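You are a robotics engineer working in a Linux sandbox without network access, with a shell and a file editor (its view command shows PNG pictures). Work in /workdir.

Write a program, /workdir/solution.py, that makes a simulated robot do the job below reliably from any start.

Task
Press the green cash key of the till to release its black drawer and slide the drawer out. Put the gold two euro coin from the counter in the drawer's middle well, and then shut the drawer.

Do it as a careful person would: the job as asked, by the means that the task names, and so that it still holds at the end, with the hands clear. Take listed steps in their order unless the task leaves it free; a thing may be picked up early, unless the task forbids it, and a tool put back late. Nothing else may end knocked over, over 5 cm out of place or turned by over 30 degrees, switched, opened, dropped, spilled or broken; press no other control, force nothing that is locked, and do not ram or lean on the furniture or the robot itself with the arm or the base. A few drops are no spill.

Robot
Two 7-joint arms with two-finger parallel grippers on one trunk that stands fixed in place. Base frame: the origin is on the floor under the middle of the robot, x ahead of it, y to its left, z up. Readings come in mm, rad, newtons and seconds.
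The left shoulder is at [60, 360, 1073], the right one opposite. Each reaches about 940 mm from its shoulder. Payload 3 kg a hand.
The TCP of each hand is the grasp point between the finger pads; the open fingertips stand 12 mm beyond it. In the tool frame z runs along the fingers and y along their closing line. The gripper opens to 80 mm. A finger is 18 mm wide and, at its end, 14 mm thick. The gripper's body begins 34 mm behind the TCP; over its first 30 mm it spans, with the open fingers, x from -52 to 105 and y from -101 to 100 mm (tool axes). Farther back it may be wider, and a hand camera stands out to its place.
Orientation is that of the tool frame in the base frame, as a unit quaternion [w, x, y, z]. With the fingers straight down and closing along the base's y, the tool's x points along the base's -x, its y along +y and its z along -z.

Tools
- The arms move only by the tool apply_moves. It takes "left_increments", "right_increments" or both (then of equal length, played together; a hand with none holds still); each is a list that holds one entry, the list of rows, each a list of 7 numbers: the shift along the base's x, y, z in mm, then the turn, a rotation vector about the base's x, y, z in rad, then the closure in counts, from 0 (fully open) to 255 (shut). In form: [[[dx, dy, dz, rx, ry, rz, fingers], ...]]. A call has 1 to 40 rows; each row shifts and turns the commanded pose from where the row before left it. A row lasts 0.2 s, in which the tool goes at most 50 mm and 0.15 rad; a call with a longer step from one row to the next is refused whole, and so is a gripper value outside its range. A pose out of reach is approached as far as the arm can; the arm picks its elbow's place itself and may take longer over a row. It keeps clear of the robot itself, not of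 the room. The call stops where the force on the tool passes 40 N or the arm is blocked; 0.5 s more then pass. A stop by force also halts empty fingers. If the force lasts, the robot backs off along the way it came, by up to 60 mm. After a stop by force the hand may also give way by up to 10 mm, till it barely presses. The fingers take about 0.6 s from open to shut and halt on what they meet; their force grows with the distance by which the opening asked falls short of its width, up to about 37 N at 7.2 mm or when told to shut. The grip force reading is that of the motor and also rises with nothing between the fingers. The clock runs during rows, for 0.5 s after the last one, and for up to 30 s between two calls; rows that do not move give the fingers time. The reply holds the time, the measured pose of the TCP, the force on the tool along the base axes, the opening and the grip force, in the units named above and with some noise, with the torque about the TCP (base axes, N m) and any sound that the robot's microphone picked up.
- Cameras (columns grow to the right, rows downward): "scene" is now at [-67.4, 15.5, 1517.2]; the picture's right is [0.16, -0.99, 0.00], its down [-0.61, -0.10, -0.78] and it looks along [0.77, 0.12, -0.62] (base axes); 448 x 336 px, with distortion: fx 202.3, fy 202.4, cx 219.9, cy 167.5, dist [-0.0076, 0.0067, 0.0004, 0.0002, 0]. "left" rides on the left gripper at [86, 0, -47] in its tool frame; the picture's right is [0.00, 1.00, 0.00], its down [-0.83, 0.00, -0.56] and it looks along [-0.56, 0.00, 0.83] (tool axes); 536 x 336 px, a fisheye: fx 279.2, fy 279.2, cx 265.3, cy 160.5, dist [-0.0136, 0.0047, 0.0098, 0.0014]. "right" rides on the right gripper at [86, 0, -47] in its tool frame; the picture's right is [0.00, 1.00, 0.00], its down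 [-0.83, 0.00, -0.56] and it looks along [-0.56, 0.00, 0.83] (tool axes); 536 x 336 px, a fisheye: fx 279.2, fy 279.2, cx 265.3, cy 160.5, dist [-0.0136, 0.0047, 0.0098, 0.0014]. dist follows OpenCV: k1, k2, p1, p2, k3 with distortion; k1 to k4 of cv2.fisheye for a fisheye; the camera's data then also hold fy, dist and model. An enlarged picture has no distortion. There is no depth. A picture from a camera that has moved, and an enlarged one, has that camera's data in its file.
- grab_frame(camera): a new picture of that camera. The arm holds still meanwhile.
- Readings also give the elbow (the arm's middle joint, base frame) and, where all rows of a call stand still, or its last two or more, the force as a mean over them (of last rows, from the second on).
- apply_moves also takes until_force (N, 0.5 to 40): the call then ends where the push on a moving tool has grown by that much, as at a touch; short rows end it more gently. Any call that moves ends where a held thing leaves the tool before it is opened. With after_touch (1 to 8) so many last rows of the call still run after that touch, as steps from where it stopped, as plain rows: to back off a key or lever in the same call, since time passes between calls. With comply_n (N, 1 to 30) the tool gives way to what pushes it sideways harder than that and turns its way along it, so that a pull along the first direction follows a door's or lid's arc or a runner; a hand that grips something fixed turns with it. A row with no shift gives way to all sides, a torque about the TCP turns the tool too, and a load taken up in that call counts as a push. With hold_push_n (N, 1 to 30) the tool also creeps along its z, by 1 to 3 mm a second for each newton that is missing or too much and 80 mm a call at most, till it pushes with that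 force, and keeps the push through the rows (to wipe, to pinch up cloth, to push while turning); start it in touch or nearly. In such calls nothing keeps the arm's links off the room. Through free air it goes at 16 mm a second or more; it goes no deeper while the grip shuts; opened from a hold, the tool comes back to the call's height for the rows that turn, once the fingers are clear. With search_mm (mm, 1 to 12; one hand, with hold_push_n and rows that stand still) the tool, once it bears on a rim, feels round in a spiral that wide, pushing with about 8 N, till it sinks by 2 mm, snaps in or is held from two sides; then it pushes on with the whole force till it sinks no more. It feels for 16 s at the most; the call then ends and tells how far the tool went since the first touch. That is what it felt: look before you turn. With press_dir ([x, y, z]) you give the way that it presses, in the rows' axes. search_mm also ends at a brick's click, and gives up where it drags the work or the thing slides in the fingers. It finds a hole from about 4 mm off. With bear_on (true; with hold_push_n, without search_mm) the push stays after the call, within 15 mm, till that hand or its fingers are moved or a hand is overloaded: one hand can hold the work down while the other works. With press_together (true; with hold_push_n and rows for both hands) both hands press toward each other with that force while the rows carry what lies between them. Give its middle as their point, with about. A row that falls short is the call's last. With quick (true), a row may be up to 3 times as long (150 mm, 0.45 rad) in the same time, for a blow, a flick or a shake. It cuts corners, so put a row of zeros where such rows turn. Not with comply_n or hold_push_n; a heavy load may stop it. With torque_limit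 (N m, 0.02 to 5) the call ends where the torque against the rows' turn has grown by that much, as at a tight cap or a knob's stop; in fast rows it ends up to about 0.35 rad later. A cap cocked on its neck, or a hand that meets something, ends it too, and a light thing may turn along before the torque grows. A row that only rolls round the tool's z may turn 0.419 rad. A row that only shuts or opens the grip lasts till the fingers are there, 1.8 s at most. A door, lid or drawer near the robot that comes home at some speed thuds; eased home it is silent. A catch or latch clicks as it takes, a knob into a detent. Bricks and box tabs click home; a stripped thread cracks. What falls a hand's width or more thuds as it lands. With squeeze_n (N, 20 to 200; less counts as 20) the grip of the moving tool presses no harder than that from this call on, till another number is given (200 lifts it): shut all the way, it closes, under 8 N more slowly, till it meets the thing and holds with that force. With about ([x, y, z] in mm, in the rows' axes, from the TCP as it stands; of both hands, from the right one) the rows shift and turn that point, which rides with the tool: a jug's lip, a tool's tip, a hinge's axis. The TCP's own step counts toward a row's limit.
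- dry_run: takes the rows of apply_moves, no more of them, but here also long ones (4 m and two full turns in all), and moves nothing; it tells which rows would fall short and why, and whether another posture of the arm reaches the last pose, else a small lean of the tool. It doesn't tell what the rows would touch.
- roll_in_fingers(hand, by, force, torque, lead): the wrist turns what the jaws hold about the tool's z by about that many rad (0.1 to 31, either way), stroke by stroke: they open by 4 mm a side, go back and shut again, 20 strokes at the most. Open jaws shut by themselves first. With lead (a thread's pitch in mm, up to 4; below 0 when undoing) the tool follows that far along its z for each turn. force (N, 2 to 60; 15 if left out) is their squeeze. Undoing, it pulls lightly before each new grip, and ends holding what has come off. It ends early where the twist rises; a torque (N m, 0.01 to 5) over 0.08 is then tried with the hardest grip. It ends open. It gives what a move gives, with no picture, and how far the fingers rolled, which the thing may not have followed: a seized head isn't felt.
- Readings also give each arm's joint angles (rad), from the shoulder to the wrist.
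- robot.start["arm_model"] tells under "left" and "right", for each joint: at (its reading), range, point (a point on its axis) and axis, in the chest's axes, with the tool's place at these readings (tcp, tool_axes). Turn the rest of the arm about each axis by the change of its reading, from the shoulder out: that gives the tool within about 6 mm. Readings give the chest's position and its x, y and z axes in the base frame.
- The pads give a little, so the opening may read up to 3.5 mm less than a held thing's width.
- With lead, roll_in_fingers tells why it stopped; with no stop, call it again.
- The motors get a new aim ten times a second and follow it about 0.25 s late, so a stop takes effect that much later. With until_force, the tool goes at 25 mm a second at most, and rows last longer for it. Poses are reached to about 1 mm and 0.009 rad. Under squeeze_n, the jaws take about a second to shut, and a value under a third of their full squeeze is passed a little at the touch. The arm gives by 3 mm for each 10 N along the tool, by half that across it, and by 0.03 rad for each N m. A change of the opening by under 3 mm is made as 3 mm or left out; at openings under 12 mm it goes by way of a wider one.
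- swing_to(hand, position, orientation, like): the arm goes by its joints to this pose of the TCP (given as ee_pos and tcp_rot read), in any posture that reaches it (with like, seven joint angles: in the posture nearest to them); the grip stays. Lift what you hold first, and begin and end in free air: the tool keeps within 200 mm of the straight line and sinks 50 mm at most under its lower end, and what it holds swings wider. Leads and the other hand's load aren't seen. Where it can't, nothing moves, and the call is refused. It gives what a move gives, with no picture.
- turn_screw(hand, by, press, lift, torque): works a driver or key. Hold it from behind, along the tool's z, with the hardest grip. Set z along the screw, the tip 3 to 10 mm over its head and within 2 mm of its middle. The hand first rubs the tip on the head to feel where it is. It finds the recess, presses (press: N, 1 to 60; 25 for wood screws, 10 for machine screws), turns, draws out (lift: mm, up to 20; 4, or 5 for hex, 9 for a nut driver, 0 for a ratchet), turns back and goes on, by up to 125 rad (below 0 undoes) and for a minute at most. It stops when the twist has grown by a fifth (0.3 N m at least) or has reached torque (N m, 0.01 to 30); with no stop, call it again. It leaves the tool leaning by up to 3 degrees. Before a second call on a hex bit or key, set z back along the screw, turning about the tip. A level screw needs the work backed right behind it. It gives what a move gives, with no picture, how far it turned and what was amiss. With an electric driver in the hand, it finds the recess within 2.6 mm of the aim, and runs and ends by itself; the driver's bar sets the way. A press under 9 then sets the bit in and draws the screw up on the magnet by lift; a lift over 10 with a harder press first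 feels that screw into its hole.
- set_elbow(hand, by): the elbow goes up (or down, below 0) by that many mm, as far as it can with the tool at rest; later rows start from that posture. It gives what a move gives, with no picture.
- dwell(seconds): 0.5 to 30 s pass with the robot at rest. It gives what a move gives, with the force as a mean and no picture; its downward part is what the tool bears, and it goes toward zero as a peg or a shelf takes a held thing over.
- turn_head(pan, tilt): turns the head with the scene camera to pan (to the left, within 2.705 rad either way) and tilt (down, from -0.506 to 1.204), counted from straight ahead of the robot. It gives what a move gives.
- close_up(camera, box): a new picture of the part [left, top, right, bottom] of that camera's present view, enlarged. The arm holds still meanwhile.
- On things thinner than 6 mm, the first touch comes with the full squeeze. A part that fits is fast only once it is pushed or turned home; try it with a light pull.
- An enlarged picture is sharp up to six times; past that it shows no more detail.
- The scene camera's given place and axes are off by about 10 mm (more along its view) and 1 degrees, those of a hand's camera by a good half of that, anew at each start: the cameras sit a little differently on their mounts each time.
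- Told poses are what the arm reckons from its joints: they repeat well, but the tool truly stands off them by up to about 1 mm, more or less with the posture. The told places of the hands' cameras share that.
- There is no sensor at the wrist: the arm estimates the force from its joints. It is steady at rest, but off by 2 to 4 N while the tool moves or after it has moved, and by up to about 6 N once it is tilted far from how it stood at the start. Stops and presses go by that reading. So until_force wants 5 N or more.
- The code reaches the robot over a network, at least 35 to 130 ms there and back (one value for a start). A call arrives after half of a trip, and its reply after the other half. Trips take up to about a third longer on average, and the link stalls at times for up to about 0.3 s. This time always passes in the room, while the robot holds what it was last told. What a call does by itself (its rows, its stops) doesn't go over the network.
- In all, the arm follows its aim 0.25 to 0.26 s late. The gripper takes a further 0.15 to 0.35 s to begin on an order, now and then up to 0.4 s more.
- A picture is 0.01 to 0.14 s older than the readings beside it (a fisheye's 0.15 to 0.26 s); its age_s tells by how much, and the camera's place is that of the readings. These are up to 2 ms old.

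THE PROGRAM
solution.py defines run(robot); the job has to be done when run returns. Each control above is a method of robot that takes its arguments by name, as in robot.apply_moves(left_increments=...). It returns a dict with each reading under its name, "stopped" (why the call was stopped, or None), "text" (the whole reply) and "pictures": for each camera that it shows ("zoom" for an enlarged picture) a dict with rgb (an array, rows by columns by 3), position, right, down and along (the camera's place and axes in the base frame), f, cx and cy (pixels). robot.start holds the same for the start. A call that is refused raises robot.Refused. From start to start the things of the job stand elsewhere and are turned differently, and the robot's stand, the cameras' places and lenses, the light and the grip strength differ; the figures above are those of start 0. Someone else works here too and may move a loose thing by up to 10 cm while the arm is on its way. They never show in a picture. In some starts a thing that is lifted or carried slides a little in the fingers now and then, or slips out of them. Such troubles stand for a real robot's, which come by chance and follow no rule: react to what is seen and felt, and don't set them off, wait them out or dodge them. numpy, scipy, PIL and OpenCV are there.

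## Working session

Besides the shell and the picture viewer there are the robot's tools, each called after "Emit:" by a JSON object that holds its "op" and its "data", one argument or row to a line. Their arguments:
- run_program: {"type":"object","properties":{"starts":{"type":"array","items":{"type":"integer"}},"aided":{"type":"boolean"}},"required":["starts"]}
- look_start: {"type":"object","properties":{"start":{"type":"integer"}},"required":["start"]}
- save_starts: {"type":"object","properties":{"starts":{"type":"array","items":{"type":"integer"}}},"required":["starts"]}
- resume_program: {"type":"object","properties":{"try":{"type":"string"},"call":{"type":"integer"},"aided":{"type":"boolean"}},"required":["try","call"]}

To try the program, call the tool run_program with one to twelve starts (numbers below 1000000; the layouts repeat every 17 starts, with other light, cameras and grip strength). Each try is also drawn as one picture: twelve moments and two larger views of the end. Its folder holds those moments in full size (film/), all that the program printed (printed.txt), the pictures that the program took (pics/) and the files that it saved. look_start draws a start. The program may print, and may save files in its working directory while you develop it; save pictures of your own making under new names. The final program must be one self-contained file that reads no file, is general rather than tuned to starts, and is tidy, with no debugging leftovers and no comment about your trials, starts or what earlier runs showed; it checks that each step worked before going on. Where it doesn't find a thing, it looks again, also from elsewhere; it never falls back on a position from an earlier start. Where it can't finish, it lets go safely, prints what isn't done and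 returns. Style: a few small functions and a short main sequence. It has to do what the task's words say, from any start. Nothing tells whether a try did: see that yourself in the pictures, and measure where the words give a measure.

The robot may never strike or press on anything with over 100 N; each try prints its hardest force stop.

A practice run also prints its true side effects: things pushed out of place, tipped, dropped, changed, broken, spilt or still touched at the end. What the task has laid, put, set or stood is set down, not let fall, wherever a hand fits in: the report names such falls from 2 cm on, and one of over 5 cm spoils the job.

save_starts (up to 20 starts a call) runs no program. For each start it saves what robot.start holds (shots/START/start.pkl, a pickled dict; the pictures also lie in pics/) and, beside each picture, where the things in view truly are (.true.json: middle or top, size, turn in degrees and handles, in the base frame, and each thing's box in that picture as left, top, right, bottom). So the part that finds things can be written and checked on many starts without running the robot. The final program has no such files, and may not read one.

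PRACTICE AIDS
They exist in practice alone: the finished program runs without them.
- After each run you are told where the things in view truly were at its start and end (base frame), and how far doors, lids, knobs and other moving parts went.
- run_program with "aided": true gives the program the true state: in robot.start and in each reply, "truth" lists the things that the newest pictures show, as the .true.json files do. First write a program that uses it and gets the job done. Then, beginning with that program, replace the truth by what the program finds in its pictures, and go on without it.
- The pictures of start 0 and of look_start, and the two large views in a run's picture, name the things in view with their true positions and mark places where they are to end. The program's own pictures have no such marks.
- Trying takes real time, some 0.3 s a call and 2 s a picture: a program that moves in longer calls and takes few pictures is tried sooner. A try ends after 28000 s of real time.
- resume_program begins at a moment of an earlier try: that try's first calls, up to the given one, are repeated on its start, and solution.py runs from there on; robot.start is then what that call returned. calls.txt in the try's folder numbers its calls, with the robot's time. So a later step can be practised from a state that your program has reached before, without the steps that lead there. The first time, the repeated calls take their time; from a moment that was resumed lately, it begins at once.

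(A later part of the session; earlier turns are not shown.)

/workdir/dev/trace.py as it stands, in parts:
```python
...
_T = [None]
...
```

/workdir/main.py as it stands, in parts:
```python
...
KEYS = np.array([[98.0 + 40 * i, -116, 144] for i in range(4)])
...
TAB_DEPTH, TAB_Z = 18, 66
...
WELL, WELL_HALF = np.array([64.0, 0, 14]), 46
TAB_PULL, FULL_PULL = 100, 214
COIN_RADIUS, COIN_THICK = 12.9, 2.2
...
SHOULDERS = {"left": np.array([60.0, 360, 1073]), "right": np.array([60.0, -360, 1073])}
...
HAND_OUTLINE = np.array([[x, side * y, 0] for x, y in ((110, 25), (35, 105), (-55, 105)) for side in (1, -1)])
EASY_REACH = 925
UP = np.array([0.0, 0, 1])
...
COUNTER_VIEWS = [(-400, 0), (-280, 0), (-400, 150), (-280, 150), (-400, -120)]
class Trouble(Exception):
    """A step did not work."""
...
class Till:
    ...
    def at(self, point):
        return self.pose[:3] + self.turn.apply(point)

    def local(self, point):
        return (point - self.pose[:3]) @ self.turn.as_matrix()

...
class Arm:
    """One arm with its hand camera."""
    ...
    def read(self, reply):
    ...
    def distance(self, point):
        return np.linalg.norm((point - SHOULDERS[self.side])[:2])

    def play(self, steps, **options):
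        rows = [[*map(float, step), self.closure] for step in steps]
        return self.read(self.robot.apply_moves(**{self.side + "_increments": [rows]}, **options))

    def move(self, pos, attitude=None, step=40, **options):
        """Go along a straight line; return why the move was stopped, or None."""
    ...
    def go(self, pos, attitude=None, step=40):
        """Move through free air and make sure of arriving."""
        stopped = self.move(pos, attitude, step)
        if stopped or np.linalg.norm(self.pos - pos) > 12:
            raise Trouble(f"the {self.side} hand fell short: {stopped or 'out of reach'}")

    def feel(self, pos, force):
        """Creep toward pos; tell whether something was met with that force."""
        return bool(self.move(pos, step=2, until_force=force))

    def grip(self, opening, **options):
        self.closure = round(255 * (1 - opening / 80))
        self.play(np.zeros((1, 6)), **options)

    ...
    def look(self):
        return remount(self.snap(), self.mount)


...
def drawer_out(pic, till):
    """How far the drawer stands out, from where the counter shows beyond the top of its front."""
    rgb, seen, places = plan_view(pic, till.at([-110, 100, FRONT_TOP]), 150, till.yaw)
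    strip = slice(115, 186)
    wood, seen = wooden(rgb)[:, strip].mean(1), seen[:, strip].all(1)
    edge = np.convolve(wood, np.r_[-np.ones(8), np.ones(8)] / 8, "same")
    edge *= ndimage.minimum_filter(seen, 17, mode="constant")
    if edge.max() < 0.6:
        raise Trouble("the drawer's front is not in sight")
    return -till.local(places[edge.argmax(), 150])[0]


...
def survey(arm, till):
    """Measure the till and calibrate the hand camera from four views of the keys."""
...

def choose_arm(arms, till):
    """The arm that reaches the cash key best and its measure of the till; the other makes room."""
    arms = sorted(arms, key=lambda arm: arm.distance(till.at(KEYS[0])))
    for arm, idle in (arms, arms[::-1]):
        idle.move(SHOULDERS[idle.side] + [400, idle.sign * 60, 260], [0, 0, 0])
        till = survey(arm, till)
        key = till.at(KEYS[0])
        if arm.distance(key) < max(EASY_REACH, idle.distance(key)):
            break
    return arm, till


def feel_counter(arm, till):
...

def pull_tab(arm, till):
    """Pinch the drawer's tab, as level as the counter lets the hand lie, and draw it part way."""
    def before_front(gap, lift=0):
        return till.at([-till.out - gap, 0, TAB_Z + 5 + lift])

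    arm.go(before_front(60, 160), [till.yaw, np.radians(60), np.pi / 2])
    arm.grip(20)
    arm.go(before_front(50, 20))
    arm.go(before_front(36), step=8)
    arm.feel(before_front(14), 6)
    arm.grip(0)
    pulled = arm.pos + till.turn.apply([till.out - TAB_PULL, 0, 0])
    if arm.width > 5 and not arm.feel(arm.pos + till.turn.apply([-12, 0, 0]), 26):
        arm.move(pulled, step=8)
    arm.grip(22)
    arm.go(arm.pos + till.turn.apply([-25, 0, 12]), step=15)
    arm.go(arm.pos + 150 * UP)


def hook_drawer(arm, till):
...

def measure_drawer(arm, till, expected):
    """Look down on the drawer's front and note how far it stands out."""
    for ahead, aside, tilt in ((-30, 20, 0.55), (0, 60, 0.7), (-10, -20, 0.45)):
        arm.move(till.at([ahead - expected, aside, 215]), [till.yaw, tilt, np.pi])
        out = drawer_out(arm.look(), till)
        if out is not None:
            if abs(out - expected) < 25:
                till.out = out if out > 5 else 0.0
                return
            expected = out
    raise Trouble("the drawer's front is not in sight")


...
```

Emit:
{"op": "resume_program", "data": {
  "try": "009_start13",
  "call": 26
}}

```text
start 13: the program ran to its end; ended at 64 s after 21 calls; force stops 0; side effects: none; picture: runs/011_start13/film.png
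truly, at the start (base frame, mm): cash key middle [825.0, -115.0, 994.0], slid to -0.0 (shut 0.0, open 4.0); cash drawer middle [855.0, -1.0, 884.0], slid to 0.0 (shut 0.0, open 220.0); two euro coin middle [313.0, 17.0, 851.0], turned -94.0 degrees; screw cap middle [579.0, 450.0, 1010.0], turned -94.0 degrees; drum tap middle [905.0, 311.0, 1160.0], turned to 0.0 degrees (shut 0.0, open 90.0); screw cap middle [605.0, 538.0, 1010.0], turned -94.0 degrees; card reader five key middle [503.0, 239.0, 881.0], slid to -0.0 (shut 0.0, open 2.0); card reader middle [544.0, 242.0, 876.0], turned -86.0 degrees
truly, at the end (base frame, mm): cash key middle [825.0, -115.0, 994.0], slid to -0.0 (shut 0.0, open 4.0); cash drawer middle [755.0, 6.0, 884.0], slid to 99.9 (shut 0.0, open 220.0); two euro coin middle [313.0, 17.0, 851.0], turned -94.0 degrees; middle coin well top [699.0, 10.0, 864.0], turned -94.0 degrees; dip dish middle [404.0, -39.0, 865.0], turned -94.0 degrees; bank card middle [394.0, 112.0, 850.0], turned -82.0 degrees; card reader middle [544.0, 242.0, 876.0], turned -86.0 degrees; card reader enter key middle [472.0, 220.0, 875.0], slid to -0.0 (shut 0.0, open 2.0); card reader five key middle [503.0, 239.0, 881.0], slid to -0.0 (shut 0.0, open 2.0); zero key middle [833.0, 1.0, 994.0], slid to -0.0 (shut 0.0, open 4.0); double zero key middle [830.0, -35.0, 994.0], slid to -0.0 (shut 0.0, open 4.0); card reader cancel key middle [469.0, 253.0, 875.0], slid to -0.0 (shut 0.0, open 2.0); till power switch middle [854.0, 90.0, 992.0], turned to -8.0 degrees (shut 8.0, open -8.0); one key middle [873.0, -2.0, 994.0], slid to -0.0 (shut 0.0, open 4.0); two key middle [870.0, -38.0, 994.0], slid to -0.0 (shut 0.0, open 4.0); three key middle [868.0, -74.0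, 994.0], slid to -0.0 (shut 0.0, open 4.0)
truly, parts that move: cash key slides from 0 (shut) to 4 (open) mm: -0 at the start, -0 to -0 on the way, -0 at the end; cash drawer slides from 0 (shut) to 220 (open) mm: 0 at the start, 0 to 100.2 on the way, 99.9 at the end; drum tap turns from 0 (shut) to 90 (open) degrees: 0 at the start, 0 to 0 on the way, 0 at the end; card reader five key slides from 0 (shut) to 2 (open) mm: -0 at the start, -0 to -0 on the way, -0 at the end; zero key slides from 0 (shut) to 4 (open) mm: -0 at the start, -0 to -0 on the way, -0 at the end; double zero key slides from 0 (shut) to 4 (open) mm: -0 at the start, -0 to -0 on the way, -0 at the end; till power switch turns from 8 (shut) to -8 (open) degrees: -8 at the start, -8 to -8 on the way, -8 at the end; one key slides from 0 (shut) to 4 (open) mm: -0 at the start, -0 to -0 on the way, -0 at the end
1.4, -0.4]    G 0.0 M [ 0.  -0.3 -0.1] q [ 1.7  1.3 -1.4  1.9 -0.8 -0.2 -0.2] el [ 112.  -44. 1139.]
    45.4 r n=4 [-35.7  -0.2  70. ] w 43.7 F [-0.2, 1.2, -1.0]    G 0.1 M [-0.  -0.4 -0. ] q [ 1.6  1.4 -1.4  1.9 -0.8 -0.2 -0.2] el [ 134.  -46. 1125.]
    48.0 r n=11 [-20.9   0.4  70.2] w 43.7 F [0.4, 0.5, -0.4] {'until_force': 6}  stopped in row 10 (right hand): touch G 0.1 M [ 0.1 -0.3 -0.1] q [ 1.6  1.4 -1.4  1.8 -0.7 -0.2 -0.2] el [ 147.  -49. 1121.]
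    48.9 r n=1 [-21.    0.4  70.1] w 43.7 F [0.1, 0.8, -0.1]    G 0.4 M [ 0.1 -0.3 -0.1] q [ 1.6  1.4 -1.3  1.8 -0.7 -0.2 -0.2] el [ 147.  -49. 1121.]
    50.6 r n=1 [-21.7  -1.3  67.4] w 30.4 F [-3.9, -1.5, -1.3] {'squeeze_n': 20}   G 17.3 M [ 0.5 -0.5 -0.2] q [ 1.6  1.4 -1.4  1.8 -0.7 -0.2 -0.2] el [ 146.  -48. 1119.]
    51.5 r n=1 [-21.7  -1.3  67.4] w 30.4 F [-3.8, -1.5, -1.4]    G 17.5 M [ 0.5 -0.4 -0.2] q [ 1.6  1.4 -1.4  1.8 -0.7 -0.2 -0.2] el [ 146.  -48. 1119.]
att err [ 0.1 -0.   0.6]
    52.6 r n=1 [-21.8  -1.3  67.4] w 30.4 F [0.8, -1.7, -1.5]    G 17.4 M [ 0.5 -0.5 -0.1] q [ 1.6  1.4 -1.4  1.8 -0.7 -0.2 -0.2] el [ 146.  -48. 1119.]
    53.5 r n=1 [-22.7  -1.2  67.2] w 30.2 F [5.7, -0.6, -1.6]    G 16.9 M [ 0.5 -0.5 -0.1] q [ 1.6  1.4 -1.4  1.8 -0.7 -0.2 -0.2] el [ 145.  -48. 1118.]
    54.3 r n=1 [-23.   -1.2  67.2] w 30.2 F [9.0, 0.0, -1.8]    G 16.7 M [ 0.6 -0.5 -0.1] q [ 1.6  1.4 -1.4  1.8 -0.7 -0.2 -0.2] el [ 144.  -48. 1117.]
    55.2 r n=1 [-23.7  -1.4  67.5] w 30.0 F [12.3, 0.8, -1.7]    G 16.1 M [ 0.7 -0.5 -0.1] q [ 1.6  1.4 -1.4  1.8 -0.7 -0.2 -0.2] el [ 143.  -47. 1117.]
    56.8 r n=1 [-25.1  -1.5  67.7] w 29.2 F [13.3, 0.9, -0.5]    G 15.6 M [ 0.6 -0.5 -0.1] q [ 1.6  1.4 -1.4  1.8 -0.7 -0.2 -0.2] el [ 141.  -47. 1117.]
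    57.6 r n=1 [-26.1  -1.5  68. ] w 28.8 F [16.2, 0.0, -0.5]    G 17.2 M [ 0.6 -0.5 -0.2] q [ 1.6  1.4 -1.4  1.8 -0.7 -0.2 -0.2] el [ 140.  -46. 1117.]
    60.7 r n=12 [-127.3   -2.4   68.4] w 27.3 F [0.9, -4.7, -6.2]    G 18.5 M [ 0.9 -0.6 -0.7] q [ 1.9  1.4 -1.4  2.1 -0.7 -0.2 -0.2] el [  43.  -38. 1125.]
    61.5 r n=1 [-127.4   -2.4   68.4] w 27.5 F [0.4, -4.9, -6.0]    G 18.5 M [ 0.9 -0.6 -0.7] q [ 1.9  1.4 -1.4  2.1 -0.7 -0.2 -0.2] el [  43.  -38. 1125.]
    63.3 r n=1 [-127.2   -2.4   68.4] w 44.1 F [0.3, 2.4, -1.6]    G 0.0 M [-0.1 -0.5 -0.1] q [ 1.9  1.4 -1.4  2.1 -0.7 -0.2 -0.2] el [  43.  -38. 1126.]
    64.4 r n=2 [-154.6    1.5   78.7] w 44.1 F [1.5, 0.9, -1.4]    G 0.2 M [-0.  -0.3 -0.1] q [ 2.   1.3 -1.4  2.2 -0.8 -0.1 -0.2] el [  17.  -43. 1138.]
```

```bash
cd /workdir && cp main.py dev/main_v1.py && python - <<'E'
s=open('main.py').read()
def rep(a,b):
    global s
    assert s.count(a)==1,a
    s=s.replace(a,b)
def func(name,new):
    global s
    i=s.index('def '+name+'('); j=s.index('\n\n\n',i) if '\n\n\n' in s[i:] else len(s)
    s=s[:i]+new.strip('\n')+s[j:]
rep('''    if edge.max() < 0.6:
        raise Trouble("the drawer's front is not in sight")
    return -till.local(places[edge.argmax(), 150])[0]''','''    return -till.local(places[edge.argmax(), 150])[0] if edge.max() > 0.6 else None''')
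rep('''from where the counter shows beyond the top of its front."""''','''from where the counter shows beyond its front, or None."""''')
rep('EASY_REACH = 925','REACH = 935')
rep('TAB_PULL, FULL_PULL = 100, 214','TAB_PULL, FULL_PULL = 100, 212')
func('choose_arm','''
def choose_arm(arms, till):
    """The arm on the cash key's side if it reaches, and its measure of the till; the other makes room."""
    left, right = arms
    for arm, idle in ((right, left), (left, right)):
        if arm.distance(till.at(KEYS[0])) < REACH + 60:
            idle.move(SHOULDERS[idle.side] + [400, idle.sign * 60, 260], [0, 0, 0])
            till = survey(arm, till)
            if arm.distance(till.at(KEYS[0])) < REACH:
                return arm, till
    raise Trouble("the cash key is out of reach")
''')
func('pull_tab','''
def pull_tab(arm, till):
    """Pinch the drawer's tab and draw it part way; rolled aslant, the hand can lie nearly level."""
    def before_front(gap, lift=0):
        return till.at([-till.out - gap, 0, TAB_Z + 2.5 + lift])

    arm.go(before_front(55, 130), [till.yaw, np.radians(70), np.radians(135)])
    arm.grip(45)
    arm.go(before_front(50, 20))
    arm.go(before_front(36), step=8)
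    arm.feel(before_front(22 if till.out else 14), 6)
    arm.grip(0)
    pulled = arm.pos + till.turn.apply([till.out - TAB_PULL, 0, 0])
    if arm.width > 15 and not arm.feel(arm.pos + till.turn.apply([-16, 0, 0]), 30):
        arm.move(pulled, step=8)
    arm.grip(45)
    arm.go(arm.pos + till.turn.apply([-22, 0, 8]), step=15)
    arm.go(arm.pos + 90 * UP)
''')
func('measure_drawer','''
def measure_drawer(arm, till, expected):
    """Look straight down on the drawer's front and note how far it stands out."""
    for aside, next_guess in zip((20, 60, -20, 40, 0, 80), 2 * [0, TAB_PULL, FULL_PULL]):
        arm.move(till.at([-30 - expected, aside, 215]), [till.yaw, 0.55, np.pi])
        out = drawer_out(arm.look(), till)
        if out is not None and abs(out - expected) < 25:
            till.out = out if out > 5 else 0.0
            return
        expected = next_guess if out is None else np.clip(out, 0, FULL_PULL)
    raise Trouble("the drawer's front is not in sight")
''')
open('main.py','w').write(s)
E
cat > dev/collect.py <<'E'

import pickle
_last = {}
def _snap(self):
    self.play(np.zeros((1, 6)))
    r = self.robot.grab_frame(camera=self.side)
    _last['truth'] = r.get('truth')
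    return r["pictures"][self.side]
Arm.snap = _snap
_look = Arm.look
_data = []
def _lk(self):
    import inspect
    pic = _look(self)
    _data.append(dict(pic={k: v for k, v in pic.items()}, truth=_last['truth'], till=_T[0].pose.copy(), out=_T[0].out, tcp=self.pos.copy(), att=self.attitude.copy(), who=inspect.stack()[1].function))
    pickle.dump(_data[-1], open(f'd{len(_data):02d}.pkl', 'wb'))
    return pic
Arm.look = _lk
def _coin():
    for t in _last['truth'] or []:
        if t['name'] == 'two euro coin':
            return np.array(t['middle'], float) - [0, 0, 1]
_stow = stow_coin
def stow_coin(arm, till):
    coin = None
    for x, y in COUNTER_VIEWS:
        arm.move(till.at([x - 30, y, 220]), [till.yaw, 0.45, np.pi]); arm.look()
        coin = _coin() if _coin() is not None else coin
    arm.grip(42)
    for roll in (np.pi, np.pi / 2, 0):
        arm.move(coin + 120 * UP)
        for h in (110, 45):
            arm.move(coin + h * UP, [till.yaw, 0, roll]); arm.look()
            if _coin() is not None and np.linalg.norm(_coin() - coin) > 5:
                coin = _coin(); break
        arm.move(arm.pos + 70 * UP)
    arm.move(coin + 160 * UP)
    _stow(arm, till)
E
python - <<'E'
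import json,glob
print(open(sorted(glob.glob('/workdir/shots/0/pics/*scene.true.json'))[0]).read()[:600])
E
cat main.py dev/trace.py dev/collect.py > solution.py
```

```text
{"time_s": 0.0, "things": [{"name": "cash key", "centre": [891.0, -8.0, 994.0], "handles": [[891.0, -8.0, 998.0]], "moves": "slides", "axis": [0.0, 0.0, -1.0], "now": -0.0, "shut_open": [0.0, 4.0]}, {"name": "cash drawer", "centre": [905.0, 109.0, 884.0], "handles": [[775.0, 100.0, 916.0]], "moves": "slides", "axis": [-1.0, -0.07, 0.0], "now": 0.0, "shut_open": [0.0, 220.0], "box": [199, 150, 263, 168]}, {"name": "two euro coin", "centre": [366.0, 51.0, 851.0], "size": [26.0, 26.0, 2.0], "yaw": -86.0, "tilt": 0, "foot_top_z": [850.0, 852.0], "box": [227, 235, 234, 242]}, {"name": "screw cap", 
```

```bash
cd /workdir && sed -i "s/t\['middle'\]/t['centre']/" dev/collect.py && cat main.py dev/trace.py dev/collect.py > solution.py && python -c "import solution"
```

```text
(no output)
```

Emit:
{"op": "run_program", "data": {
  "starts": [9,7,13,2,6,8],
  "aided": true
}}

```text
start 9: the program ran to its end; ended at 121 s after 98 calls; force stops 1, the hardest at 62 N; side effects: none; picture: runs/012_start9/film.png
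truly, at the start (base frame, mm): cash key middle [851.0, 115.0, 994.0], slid to -0.0 (shut 0.0, open 4.0); cash drawer middle [862.0, 232.0, 884.0], slid to 0.0 (shut 0.0, open 220.0); two euro coin middle [324.0, 160.0, 851.0], turned -84.0 degrees; drum tap middle [859.0, 548.0, 1160.0], turned to 0.0 degrees (shut 0.0, open 90.0); screw cap middle [515.0, 631.0, 1010.0], turned -84.0 degrees; till power switch middle [846.0, 321.0, 992.0], turned to -8.0 degrees (shut 8.0, open -8.0); card reader five key middle [475.0, 410.0, 881.0], slid to -0.0 (shut 0.0, open 2.0); card reader middle [515.0, 420.0, 876.0], turned -76.0 degrees; zero key middle [840.0, 230.0, 994.0], slid to -0.0 (shut 0.0, open 4.0); card reader enter key middle [447.0, 386.0, 875.0], slid to -0.0 (shut 0.0, open 2.0); card reader cancel key middle [440.0, 418.0, 875.0], slid to -0.0 (shut 0.0, open 2.0); double zero key middle [843.0, 194.0, 994.0], slid to -0.0 (shut 0.0, open 4.0); one key middle [880.0, 234.0, 994.0], slid to -0.0 (shut 0.0, open 4.0); screw cap middle [526.0, 722.0, 1010.0], turned -84.0 degrees; two key middle [883.0, 198.0, 994.0], slid to -0.0 (shut 0.0, open 4.0); empty refill bottle middle [515.0, 631.0, 932.0], turned -84.0 degrees
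truly, at the end (base frame, mm): cash key middle [851.0, 115.0, 994.0], slid to -0.0 (shut 0.0, open 4.0); cash drawer middle [649.0, 212.0, 884.0], slid to 213.5 (shut 0.0, open 220.0); two euro coin middle [273.0, 204.0, 851.0], turned -84.0 degrees; middle coin well top [593.0, 206.0, 864.0], turned -84.0 degrees; desk bell middle [315.0, 411.0, 881.0], turned -85.0 degrees; card reader cancel key middle [440.0, 418.0, 875.0], slid to -0.0 (shut 0.0, open 2.0); card reader enter key middle [447.0, 386.0, 875.0], slid to -0.0 (shut 0.0, open 2.0); card reader five key middle [475.0, 410.0, 881.0], slid to -0.0 (shut 0.0, open 2.0); bank card middle [389.0, 267.0, 850.0], turned -72.0 degrees; card reader middle [515.0, 420.0, 876.0], turned -76.0 degrees; screw cap middle [515.0, 631.0, 1010.0], turned -84.0 degrees; dip dish middle [424.0, 119.0, 865.0], turned -84.0 degrees; empty refill bottle middle [515.0, 631.0, 932.0], turned -84.0 degrees; screw cap middle [526.0, 722.0, 1010.0], turned -84.0 degrees; empty refill bottle middle [526.0, 722.0, 932.0], turned -84.0 degrees
truly, parts that move: cash key slides from 0 (shut) to 4 (open) mm: -0 at the start, -0 to 3.8 on the way, -0 at the end; cash drawer slides from 0 (shut) to 220 (open) mm: 0 at the start, 0 to 213.5 on the way, 213.5 at the end; drum tap turns from 0 (shut) to 90 (open) degrees: 0 at the start, 0 to 0 on the way, 0 at the end; till power switch turns from 8 (shut) to -8 (open) degrees: -8 at the start, -8 to -8 on the way, -8 at the end; card reader five key slides from 0 (shut) to 2 (open) mm: -0 at the start, -0 to -0 on the way, -0 at the end; zero key slides from 0 (shut) to 4 (open) mm: -0 at the start, -0 to -0 on the way, -0 at the end; card reader enter key slides from 0 (shut) to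 2 (open) mm: -0 at the start, -0 to -0 on the way, -0 at the end; card reader cancel key slides from 0 (shut) to 2 (open) mm: -0 at the start, -0 to -0 on the way, -0 at the end
Not done: put the coin in the middle well, shut the drawer (the right hand fell short: stopped in row 2 (right hand): the force on the tool passed its limit at 62 N (the readings are from after the stop); the commanded pose is now the measured one).

start 7: the program ran to its end; ended at 155 s after 124 calls; force stops 0; side effects: none; picture: runs/012_start7/film.png
truly, at the start (base frame, mm): cash key middle [884.0, 9.0, 994.0], slid to -0.0 (shut 0.0, open 4.0); cash drawer middle [892.0, 126.0, 884.0], slid to 0.0 (shut 0.0, open 220.0); two euro coin middle [356.0, 41.0, 851.0], turned -83.0 degrees; screw cap middle [535.0, 516.0, 1010.0], turned -83.0 degrees; screw cap middle [544.0, 608.0, 1010.0], turned -83.0 degrees; drum tap middle [881.0, 442.0, 1160.0], turned to 0.0 degrees (shut 0.0, open 90.0); card reader five key middle [501.0, 294.0, 881.0], slid to -0.0 (shut 0.0, open 2.0); card reader cancel key middle [465.0, 302.0, 875.0], slid to -0.0 (shut 0.0, open 2.0); card reader enter key middle [474.0, 270.0, 875.0], slid to -0.0 (shut 0.0, open 2.0); card reader middle [541.0, 305.0, 876.0], turned -75.0 degrees; empty refill bottle middle [535.0, 516.0, 932.0], turned -83.0 degrees
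truly, at the end (base frame, mm): cash key middle [884.0, 9.0, 994.0], slid to -0.0 (shut 0.0, open 4.0); cash drawer middle [892.0, 126.0, 884.0], slid to -0.0 (shut 0.0, open 220.0); two euro coin middle [860.0, 124.0, 865.0], turned -84.0 degrees; zero key middle [870.0, 124.0, 994.0], slid to -0.0 (shut 0.0, open 4.0); double zero key middle [874.0, 88.0, 994.0], slid to -0.0 (shut 0.0, open 4.0); till power switch middle [874.0, 215.0, 992.0], turned to -8.0 degrees (shut 8.0, open -8.0); one key middle [910.0, 129.0, 994.0], slid to -0.0 (shut 0.0, open 4.0); two key middle [914.0, 93.0, 994.0], slid to -0.0 (shut 0.0, open 4.0); three key middle [918.0, 57.0, 994.0], slid to -0.0 (shut 0.0, open 4.0); four key middle [949.0, 133.0, 994.0], slid to -0.0 (shut 0.0, open 4.0); card key middle [924.0, 13.0, 994.0], slid to -0.0 (shut 0.0, open 4.0); five key middle [954.0, 98.0, 994.0], slid to -0.0 (shut 0.0, open 4.0); six key middle [958.0, 62.0, 994.0], slid to -0.0 (shut 0.0, open 4.0); plus key middle [963.0, 18.0, 994.0], slid to -0.0 (shut 0.0, open 4.0); screw cap middle [535.0, 516.0, 1010.0], turned -83.0 degrees; seven key middle [989.0, 138.0, 994.0], slid to -0.0 (shut 0.0, open 4.0)
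truly, parts that move: cash key slides from 0 (shut) to 4 (open) mm: -0 at the start, -0 to 3.6 on the way, -0 at the end; cash drawer slides from 0 (shut) to 220 (open) mm: 0 at the start, 0 to 213.1 on the way, -0 at the end; drum tap turns from 0 (shut) to 90 (open) degrees: 0 at the start, 0 to 0 on the way, 0 at the end; card reader five key slides from 0 (shut) to 2 (open) mm: -0 at the start, -0 to -0 on the way, -0 at the end; card reader cancel key slides from 0 (shut) to 2 (open) mm: -0 at the start, -0 to -0 on the way, -0 at the end; card reader enter key slides from 0 (shut) to 2 (open) mm: -0 at the start, -0 to -0 on the way, -0 at the end; double zero key slides from 0 (shut) to 4 (open) mm: -0 at the start, -0 to -0 on the way, -0 at the end; card key slides from 0 (shut) to 4 (open) mm: -0 at the start, -0 to -0 on the way, -0 at the end
Done: the coin lies in the middle well and the drawer is shut.

start 13: the program ran to its end; ended at 139 s after 106 calls; force stops 1, the hardest at 61 N; side effects: money dish was pushed out of place; picture: runs/012_start13/film.png
truly, at the start (base frame, mm): cash key middle [825.0, -115.0, 994.0], slid to -0.0 (shut 0.0, open 4.0); cash drawer middle [855.0, -1.0, 884.0], slid to 0.0 (shut 0.0, open 220.0); two euro coin middle [313.0, 17.0, 851.0], turned -94.0 degrees; screw cap middle [579.0, 450.0, 1010.0], turned -94.0 degrees; drum tap middle [905.0, 311.0, 1160.0], turned to 0.0 degrees (shut 0.0, open 90.0); screw cap middle [605.0, 538.0, 1010.0], turned -94.0 degrees; card reader five key middle [503.0, 239.0, 881.0], slid to -0.0 (shut 0.0, open 2.0); card reader middle [544.0, 242.0, 876.0], turned -86.0 degrees
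truly, at the end (base frame, mm): cash key middle [825.0, -115.0, 994.0], slid to -0.0 (shut 0.0, open 4.0); cash drawer middle [641.0, 14.0, 884.0], slid to 213.8 (shut 0.0, open 220.0); two euro coin middle [313.0, 17.0, 851.0], turned -94.0 degrees; middle coin well top [585.0, 18.0, 864.0], turned -94.0 degrees; desk bell middle [345.0, 267.0, 881.0], turned -94.0 degrees; card reader cancel key middle [469.0, 253.0, 875.0], slid to -0.0 (shut 0.0, open 2.0); card reader enter key middle [472.0, 220.0, 875.0], slid to -0.0 (shut 0.0, open 2.0); card reader five key middle [503.0, 239.0, 881.0], slid to -0.0 (shut 0.0, open 2.0); bank card middle [394.0, 112.0, 850.0], turned -82.0 degrees; card reader middle [544.0, 242.0, 876.0], turned -86.0 degrees; screw cap middle [579.0, 450.0, 1010.0], turned -94.0 degrees; dip dish middle [338.0, -30.0, 865.0], turned -103.0 degrees; empty refill bottle middle [579.0, 450.0, 932.0], turned -94.0 degrees; screw cap middle [605.0, 538.0, 1010.0], turned -94.0 degrees; empty refill bottle middle [605.0, 538.0, 932.0], turned -94.0 degrees
truly, parts that move: cash key slides from 0 (shut) to 4 (open) mm: -0 at the start, -0 to 3.8 on the way, -0 at the end; cash drawer slides from 0 (shut) to 220 (open) mm: 0 at the start, 0 to 213.8 on the way, 213.8 at the end; drum tap turns from 0 (shut) to 90 (open) degrees: 0 at the start, 0 to 0 on the way, 0 at the end; card reader five key slides from 0 (shut) to 2 (open) mm: -0 at the start, -0 to -0 on the way, -0 at the end; card key slides from 0 (shut) to 4 (open) mm: -0 at the start, -0 to -0 on the way, -0 at the end; double zero key slides from 0 (shut) to 4 (open) mm: -0 at the start, -0 to -0 on the way, -0 at the end; three key slides from 0 (shut) to 4 (open) mm: -0 at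 the start, -0 to -0 on the way, -0 at the end; zero key slides from 0 (shut) to 4 (open) mm: -0 at the start, -0 to -0 on the way, -0 at the end
Not done: put the coin in the middle well, shut the drawer (the right hand fell short: stopped in row 2 (right hand): the force on the tool passed its limit at 61 N (the readings are from after the stop); the commanded pose is now the measured one).

start 2: the program ran to its end; ended at 183 s after 163 calls; force stops 0; side effects: none; picture: runs/012_start2/film.png
truly, at the start (base frame, mm): cash key middle [839.0, -62.0, 994.0], slid to -0.0 (shut 0.0, open 4.0); cash drawer middle [862.0, 54.0, 884.0], slid to 0.0 (shut 0.0, open 220.0); two euro coin middle [320.0, 43.0, 851.0], turned -91.0 degrees; screw cap middle [563.0, 489.0, 1010.0], turned -91.0 degrees; card reader five key middle [498.0, 274.0, 881.0], slid to -0.0 (shut 0.0, open 2.0); card reader enter key middle [468.0, 254.0, 875.0], slid to -0.0 (shut 0.0, open 2.0); card reader cancel key middle [464.0, 286.0, 875.0], slid to -0.0 (shut 0.0, open 2.0); card reader middle [539.0, 279.0, 876.0], turned -83.0 degrees; desk bell middle [339.0, 292.0, 881.0], turned -91.0 degrees; bank card middle [397.0, 141.0, 850.0], turned -79.0 degrees; screw cap middle [584.0, 578.0, 1010.0], turned -91.0 degrees; empty refill bottle middle [563.0, 489.0, 932.0], turned -91.0 degrees; drum tap middle [896.0, 368.0, 1160.0], turned to 0.0 degrees (shut 0.0, open 90.0)
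truly, at the end (base frame, mm): cash key middle [839.0, -62.0, 994.0], slid to -0.0 (shut 0.0, open 4.0); cash drawer middle [648.0, 57.0, 884.0], slid to 214.9 (shut 0.0, open 220.0); two euro coin middle [320.0, 43.0, 851.0], turned -91.0 degrees; middle coin well top [592.0, 58.0, 864.0], turned -91.0 degrees; dip dish middle [367.0, -2.0, 865.0], turned -99.0 degrees; bank card middle [397.0, 141.0, 850.0], turned -79.0 degrees; screw cap middle [563.0, 489.0, 1010.0], turned -91.0 degrees; desk bell middle [339.0, 292.0, 881.0], turned -91.0 degrees; card reader enter key middle [468.0, 254.0, 875.0], slid to -0.0 (shut 0.0, open 2.0); card reader cancel key middle [464.0, 286.0, 875.0], slid to -0.0 (shut 0.0, open 2.0); screw cap middle [584.0, 578.0, 1010.0], turned -91.0 degrees; card reader five key middle [498.0, 274.0, 881.0], slid to -0.0 (shut 0.0, open 2.0); two cent coin middle [612.0, 143.0, 865.0], turned -91.0 degrees; card reader middle [539.0, 279.0, 876.0], turned -83.0 degrees; empty refill bottle middle [563.0, 489.0, 932.0], turned -91.0 degrees
truly, parts that move: cash key slides from 0 (shut) to 4 (open) mm: -0 at the start, -0 to 3.7 on the way, -0 at the end; cash drawer slides from 0 (shut) to 220 (open) mm: 0 at the start, 0 to 214.9 on the way, 214.9 at the end; card reader five key slides from 0 (shut) to 2 (open) mm: -0 at the start, -0 to -0 on the way, -0 at the end; card reader enter key slides from 0 (shut) to 2 (open) mm: -0 at the start, -0 to -0 on the way, -0 at the end; card reader cancel key slides from 0 (shut) to 2 (open) mm: -0 at the start, -0 to -0 on the way, -0 at the end; drum tap turns from 0 (shut) to 90 (open) degrees: 0 at the start, 0 to 0 on the way, 0 at the end; card key slides from 0 (shut) to 4 (open)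 mm: -0 at the start, -0 to -0 on the way, -0 at the end; double zero key slides from 0 (shut) to 4 (open) mm: -0 at the start, -0 to -0 on the way, -0 at the end
Not done: put the coin in the middle well, shut the drawer (the coin was not found or could not be held).

start 6: the program ran to its end; ended at 220 s after 171 calls; force stops 0; side effects: money dish was pushed out of place; picture: runs/012_start6/film.png
truly, at the start (base frame, mm): cash key middle [823.0, -102.0, 994.0], slid to -0.0 (shut 0.0, open 4.0); cash drawer middle [854.0, 13.0, 884.0], slid to 0.0 (shut 0.0, open 220.0); two euro coin middle [312.0, 31.0, 851.0], turned -94.0 degrees; screw cap middle [578.0, 463.0, 1010.0], turned -94.0 degrees; card key middle [863.0, -104.0, 994.0], slid to -0.0 (shut 0.0, open 4.0); card reader five key middle [502.0, 252.0, 881.0], slid to -0.0 (shut 0.0, open 2.0)
truly, at the end (base frame, mm): cash key middle [823.0, -102.0, 994.0], slid to -0.0 (shut 0.0, open 4.0); cash drawer middle [639.0, 28.0, 884.0], slid to 215.6 (shut 0.0, open 220.0); two euro coin middle [312.0, 31.0, 851.0], turned -94.0 degrees; middle coin well top [583.0, 32.0, 864.0], turned -94.0 degrees; dip dish middle [295.0, -9.0, 865.0], turned -105.0 degrees; bank card middle [394.0, 126.0, 850.0], turned -82.0 degrees; screw cap middle [578.0, 463.0, 1010.0], turned -94.0 degrees; desk bell middle [344.0, 279.0, 881.0], turned -94.0 degrees; card reader enter key middle [471.0, 234.0, 875.0], slid to -0.0 (shut 0.0, open 2.0); screw cap middle [604.0, 552.0, 1010.0], turned -94.0 degrees; card reader cancel key middle [469.0, 267.0, 875.0], slid to -0.0 (shut 0.0, open 2.0); card reader five key middle [502.0, 252.0, 881.0], slid to -0.0 (shut 0.0, open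 2.0); card reader middle [543.0, 255.0, 876.0], turned -86.0 degrees; empty refill bottle middle [578.0, 463.0, 932.0], turned -94.0 degrees
truly, parts that move: cash key slides from 0 (shut) to 4 (open) mm: -0 at the start, -0 to 3.7 on the way, -0 at the end; cash drawer slides from 0 (shut) to 220 (open) mm: 0 at the start, 0 to 215.6 on the way, 215.6 at the end; card key slides from 0 (shut) to 4 (open) mm: -0 at the start, -0 to -0 on the way, -0 at the end; card reader five key slides from 0 (shut) to 2 (open) mm: -0 at the start, -0 to -0 on the way, -0 at the end; double zero key slides from 0 (shut) to 4 (open) mm: -0 at the start, -0 to -0 on the way, -0 at the end; three key slides from 0 (shut) to 4 (open) mm: -0 at the start, -0 to -0 on the way, -0 at the end; zero key slides from 0 (shut) to 4 (open) mm: -0 at the start, -0 to -0 on the way, -0 at the end; two key slides from 0 (shut) to 4 (open) mm: -0 at the start, -0 to -0 on the way, -0 at the end
Not done: put the coin in the middle well, shut the drawer (the coin was not found or could not be held).

start 8: the program ran to its end; ended at 216 s after 179 calls; force stops 1, the hardest at 48 N; side effects: none; picture: runs/012_start8/film.png
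truly, at the start (base frame, mm): cash key middle [908.0, -195.0, 994.0], slid to -0.0 (shut 0.0, open 4.0); cash drawer middle [944.0, -82.0, 884.0], slid to 0.0 (shut 0.0, open 220.0); two euro coin middle [403.0, -39.0, 851.0], turned -97.0 degrees
truly, at the end (base frame, mm): cash key middle [908.0, -195.0, 994.0], slid to -0.0 (shut 0.0, open 4.0); cash drawer middle [844.0, -71.0, 884.0], slid to 100.6 (shut 0.0, open 220.0); two euro coin middle [445.0, -29.0, 851.0], turned -24.0 degrees; middle coin well top [788.0, -64.0, 864.0], turned -97.0 degrees; dip dish middle [446.0, -89.0, 865.0], turned -107.0 degrees; bank card middle [489.0, 51.0, 850.0], turned -85.0 degrees; card reader enter key middle [571.0, 156.0, 875.0], slid to -0.0 (shut 0.0, open 2.0); desk bell middle [447.0, 207.0, 881.0], turned -97.0 degrees; card reader cancel key middle [570.0, 189.0, 875.0], slid to -0.0 (shut 0.0, open 2.0); card reader five key middle [603.0, 173.0, 881.0], slid to -0.0 (shut 0.0, open 2.0); card reader middle [644.0, 174.0, 876.0], turned -89.0 degrees; screw cap middle [689.0, 381.0, 1010.0], turned -97.0 degrees; screw cap middle [719.0, 468.0, 1010.0], turned -97.0 degrees
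truly, parts that move: cash key slides from 0 (shut) to 4 (open) mm: -0 at the start, -0 to 3.9 on the way, -0 at the end; cash drawer slides from 0 (shut) to 220 (open) mm: 0 at the start, 0 to 214.1 on the way, 100.6 at the end; double zero key slides from 0 (shut) to 4 (open) mm: -0 at the start, -0 to -0 on the way, -0 at the end; card key slides from 0 (shut) to 4 (open) mm: -0 at the start, -0 to -0 on the way, -0 at the end; three key slides from 0 (shut) to 4 (open) mm: -0 at the start, -0 to -0 on the way, -0 at the end; zero key slides from 0 (shut) to 4 (open) mm: -0 at the start, -0 to -0 on the way, -0 at the end; two key slides from 0 (shut) to 4 (open) mm: -0 at the start, -0 to -0 on the way, -0 at the end; plus key slides from 0 (shut) to 4 (open) mm: -0 at the start, -0 to -0 on the way, -0 at the end
Looking again: the coin slipped out of the fingers.
Looking again: the coin slipped out of the fingers.
Not done: put the coin in the middle well, shut the drawer (the right hand fell short: stopped in row 7 (right hand): the force on the tool passed its limit at 48 N (the readings are from after the stop); the commanded pose is now the measured one).
```

```bash
cd /workdir && cat > dev/lg.sh <<'E'
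#!/bin/bash
# lg.sh RUN FROM_TIME TO_TIME
awk -v a=$2 -v b=$3 '/ n=/{t=$1} t>=a && t<=b' runs/$1/log.txt | sed -e 's/ G [0-9.-]* M \[[^]]*\]//' -e 's/  */ /g' -e "s/{'until_force': \([0-9]*\)}/uf\1/" -e 's/ (right hand)//' -e 's/ ([0-9.]*s)$//' | cut -c1-${4:-190}
E
chmod +x dev/lg.sh; dev/lg.sh 012_start13 68 140 | grep -v 'n=1 '; echo; dev/lg.sh 012_start9 105 125
```

```text
 71.3 r n=16 [-192.8 0.3 91.4] w 0.0 F [0.9, -1.2, 1.1] q [ 1.3 0.3 -0.6 2.1 0. 0.6 -2.3] el [ 156. -209. 1346.]
 72.6 r n=3 [-177.1 0.1 146.8] w 0.0 F [1.2, -0.7, -0.2] q [ 1.3 0.3 -0.6 2. -0. 0.7 -2.4] el [ 150. -226. 1357.]
> measure_drawer
 73.9 r n=3 [-242. 19.9 214.5] w 0.0 F [1.4, -0.9, 0.5] q [ 1.5 0. -0.7 2.2 -0.7 0.7 -1.8] el [ 117. -289. 1387.]
= drawer_out 214.00
 76.5 r n=5 [-429.9 -0.4 219.1] w 0.0 F [1.9, -0.2, -0.6] q [ 1.7 -0.3 -0.5 2.4 -0.7 1. -1.5] el [ 102. -389. 1396.]
 78.8 r n=3 [-309.7 -0.3 219.5] w 0.0 F [0.5, 0.1, 1.1] q [ 1.6 -0.2 -0.7 2.3 -0.7 0.8 -1.7] el [ 113. -347. 1395.]
 81.4 r n=5 [-430. 150.3 220.3] w 0.0 F [1.7, -0.4, -0.3] q [ 1.7 0.2 -0.5 2. -0.4 1. -1.6] el [ 82. -236. 1374.]
 83.9 r n=4 [-309.7 150.2 220.2] w 0.0 F [1.0, -0.1, 0.9] q [ 1.6 0.3 -0.6 1.8 -0.3 0.9 -1.9] el [ 105. -202. 1355.]
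 87.1 r n=8 [-430.1 -119.4 219.3] w 0.0 F [2.1, 0.1, 0.9] q [ 1.5 -0.7 -0.5 2.7 -0.9 1.1 -1.5] el [ 93. -522. 1355.]
 91.0 r n=4 [-421.3 -25.6 118.9] w 42.4 F [0.7, -0.6, 0.2] q [ 1.6 -0.2 -0.6 2.6 -0.8 0.7 -1.3] el [ 104. -351. 1397.]
 92.4 r n=4 [-422. -24.9 110.1] w 42.4 F [2.2, -0.9, 0.2] q [ 1.8 -0.2 -0.8 2.5 -0.2 0.7 -2. ] el [ 118. -342. 1394.]
 94.5 r n=2 [-421.9 -25.3 44.8] w 42.4 F [0.6, -1.2, -0.4] q [ 1.8 0.1 -0.8 2.5 0.1 0.6 -2.1] el [ 101. -274. 1385.]
 96.5 r n=2 [-421.7 -25.2 114.5] w 42.4 F [0.0, -0.2, -0.2] q [ 1.8 -0.2 -0.9 2.5 -0.2 0.8 -1.9] el [ 121. -349. 1394.]
 100.4 r n=12 [-421.6 -25.4 108.7] w 42.4 F [0.6, -0.4, 0.2] q [ 1.6 -0.1 -0.6 2.5 -0.1 0.7 -0.4] el [ 107. -334. 1395.]
 102.5 r n=2 [-421.8 -26.3 44.1] w 42.4 F [1.8, 0.1, 1.1] q [ 1.6 0. -0.6 2.6 0. 0.5 -0.5] el [ 105. -278. 1386.]
 104.5 r n=2 [-422.1 -25.4 114.2] w 42.4 F [1.9, -0.1, 0.0] q [ 1.7 -0.2 -0.7 2.5 -0.1 0.8 -0.4] el [ 110. -341. 1395.]
 108.5 r n=12 [-422.3 -25.1 109.8] w 42.4 F [2.2, -0.7, -0.5] q [ 1.4 -0.1 -0.5 2.5 -0.1 0.7 1.1] el [ 101. -331. 1396.]
 110.5 r n=2 [-422.4 -26.3 44.2] w 42.4 F [1.2, -0.9, 0.8] q [ 1.4 0. -0.4 2.6 0. 0.6 1. ] el [ 107. -279. 1386.]
 112.6 r n=2 [-422.1 -25.9 114.6] w 42.4 F [0.5, -0.4, -0.1] q [ 1.5 -0.1 -0.6 2.5 -0.1 0.8 1.1] el [ 104. -338. 1396.]
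 113.6 r n=2 [-421.6 -25. 159.1] w 42.4 F [0.8, -0.6, -0.6] q [ 1.5 -0.2 -0.5 2.5 -0.1 0.9 1.2] el [ 101. -364. 1397.]
> stow_coin
> search_counter
 119.5 r n=26 [-429.7 0.6 218.8] w 42.4 F [1.6, -0.8, -0.4] q [ 1.8 -0.3 -0.6 2.4 -0.8 1. -1.4] el [ 119. -392. 1393.]
= find_coin [312.6, 17.5, 850.6]
= search_counter [312.6, 17.5, 850.6] pic
> free_attitude
= free_attitude [-0.08, 0.0, 2.09]
> pick_coin
 124.5 r n=11 [-421.5 -25.3 110.1] w 42.4 F [-0.1, -0.2, 0.9] q [ 1.8 -0.2 -0.8 2.5 -0.2 0.7 -0.9] el [ 119. -344. 1394.]
= find_coin None
= pick_coin False
> rise
 126.7 r n=2 [-421.4 -25.5 134.5] w 42.4 F [1.4, -0.7, 0.8] q [ 1.8 -0.2 -0.8 2.5 -0.2 0.8 -0.9] el [ 124. -364. 1393.]
> search_counter
 129.6 r n=11 [-429.6 39.6 219.5] w 42.4 F [1.9, 0.0, -0.5] q [ 1.9 -0.2 -0.7 2.3 -0.7 1. -1.5] el [ 109. -349. 1396.]
= find_coin [335.6, 237.5, 850.6]
= search_counter [335.6, 237.5, 850.6] pic
> free_attitude
= free_attitude [-0.08, 0.0, 2.36]
> pick_coin
 134.1 r n=9 [-417. 196.7 109.9] w 42.4 F [1.2, -0.9, 0.3] q [ 1.7 0.5 -0.6 1.7 0.3 1. -1.4] el [ 87. -140. 1313.]
= find_coin [334.6, 235.5, 850.6]
 136.3 r n=2 [-417. 196.3 62. ] w 42.4 F [0.7, -0.6, 3.1] stopped in row 2: the force on the tool passed its limit at 61 N (the reading q [ 1.7 0.6 -0.6 1.8 0.4 0.9 -1.4] el [ 84. -123. 1296
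! pick_coin Trouble('the right hand fell short: stopped in row 2: the force on the tool passed its limit at 61 N (the readings are from after the stop); the commanded pose is now the measure
! stow_coin Trouble('the right hand fell short: stopped in row 2: the force on the tool passed its limit at 61 N (the readings are from after the stop); the commanded pose is now the measure
> withdraw
 137.6 r n=3 [-417. 195.3 121.8] w 42.4 F [1.5, -1.1, 0.1] q [ 1.7 0.5 -0.6 1.7 0.3 1. -1.3] el [ 87. -145. 1318.]
 138.8 r n=3 [-417.1 195.9 202.6] w 42.4 F [1.0, -0.9, -0.5] q [ 1.7 0.4 -0.7 1.6 0.3 1.2 -1.3] el [ 87. -166. 1334.]

 110.6 r n=26 [-429.1 -0.5 219.7] w 42.1 F [-1.7, -0.5, -0.2] q [ 1.4 0.1 -0.1 2. -0.5 0.9 -1.7] el [ 93. -260. 1382.]
 111.4 r n=1 [-429.4 -0.3 219.6] w 42.1 F [-1.7, -0.8, -0.1] q [ 1.4 0.1 -0.1 2. -0.5 0.9 -1.7] el [ 93. -260. 1382.]
= find_coin [312.1, 381.8, 850.2]
= search_counter [312.1, 381.8, 850.2] pic
> free_attitude
= free_attitude [0.09, 0.0, 1.31]
> pick_coin
 112.4 r n=1 [-429.4 -0.3 219.6] w 42.1 F [-1.7, -0.7, 0.0] q [ 1.4 0.1 -0.1 2. -0.5 0.9 -1.7] el [ 93. -260. 1382.]
 116.4 r n=17 [-415.1 197.7 110.3] w 42.1 F [-1.0, 1.5, 1.2] q [ 1.3 0.9 -0.2 0.9 0.1 1.3 -0.2] el [ 145. -68. 1193.]
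 117.2 r n=1 [-415.1 197.7 110.3] w 42.1 F [-1.4, 1.7, 0.2] q [ 1.3 0.9 -0.2 0.9 0.1 1.3 -0.2] el [ 145. -68. 1193.]
= find_coin [314.1, 381.8, 850.2]
 118.4 r n=2 [-413.3 198.6 53.1] w 42.1 F [-0.1, 1.4, 3.5] stopped in row 2: the force on the tool passed its limit at 62 N (the reading q [ 1.3 1. -0.2 1. 0.1 1.2 -0.2] el [ 147. -63. 1177.
! pick_coin Trouble('the right hand fell short: stopped in row 2: the force on the tool passed its limit at 62 N (the readings are from after the stop); the commanded pose is now the measure
! stow_coin Trouble('the right hand fell short: stopped in row 2: the force on the tool passed its limit at 62 N (the readings are from after the stop); the commanded pose is now the measure
> withdraw
 119.8 r n=4 [-412.4 197.7 113.1] w 42.1 F [-2.1, 0.4, 0.0] q [ 1.3 1. -0.2 0.9 0.1 1.3 -0.2] el [ 149. -68. 1190.]
 121.0 r n=3 [-413.6 197.7 193.4] w 42.1 F [-0.3, -0.6, 2.3] q [ 1.3 1. -0.1 0.6 0.1 1.5 -0.2] el [ 155. -66. 1179.]
```

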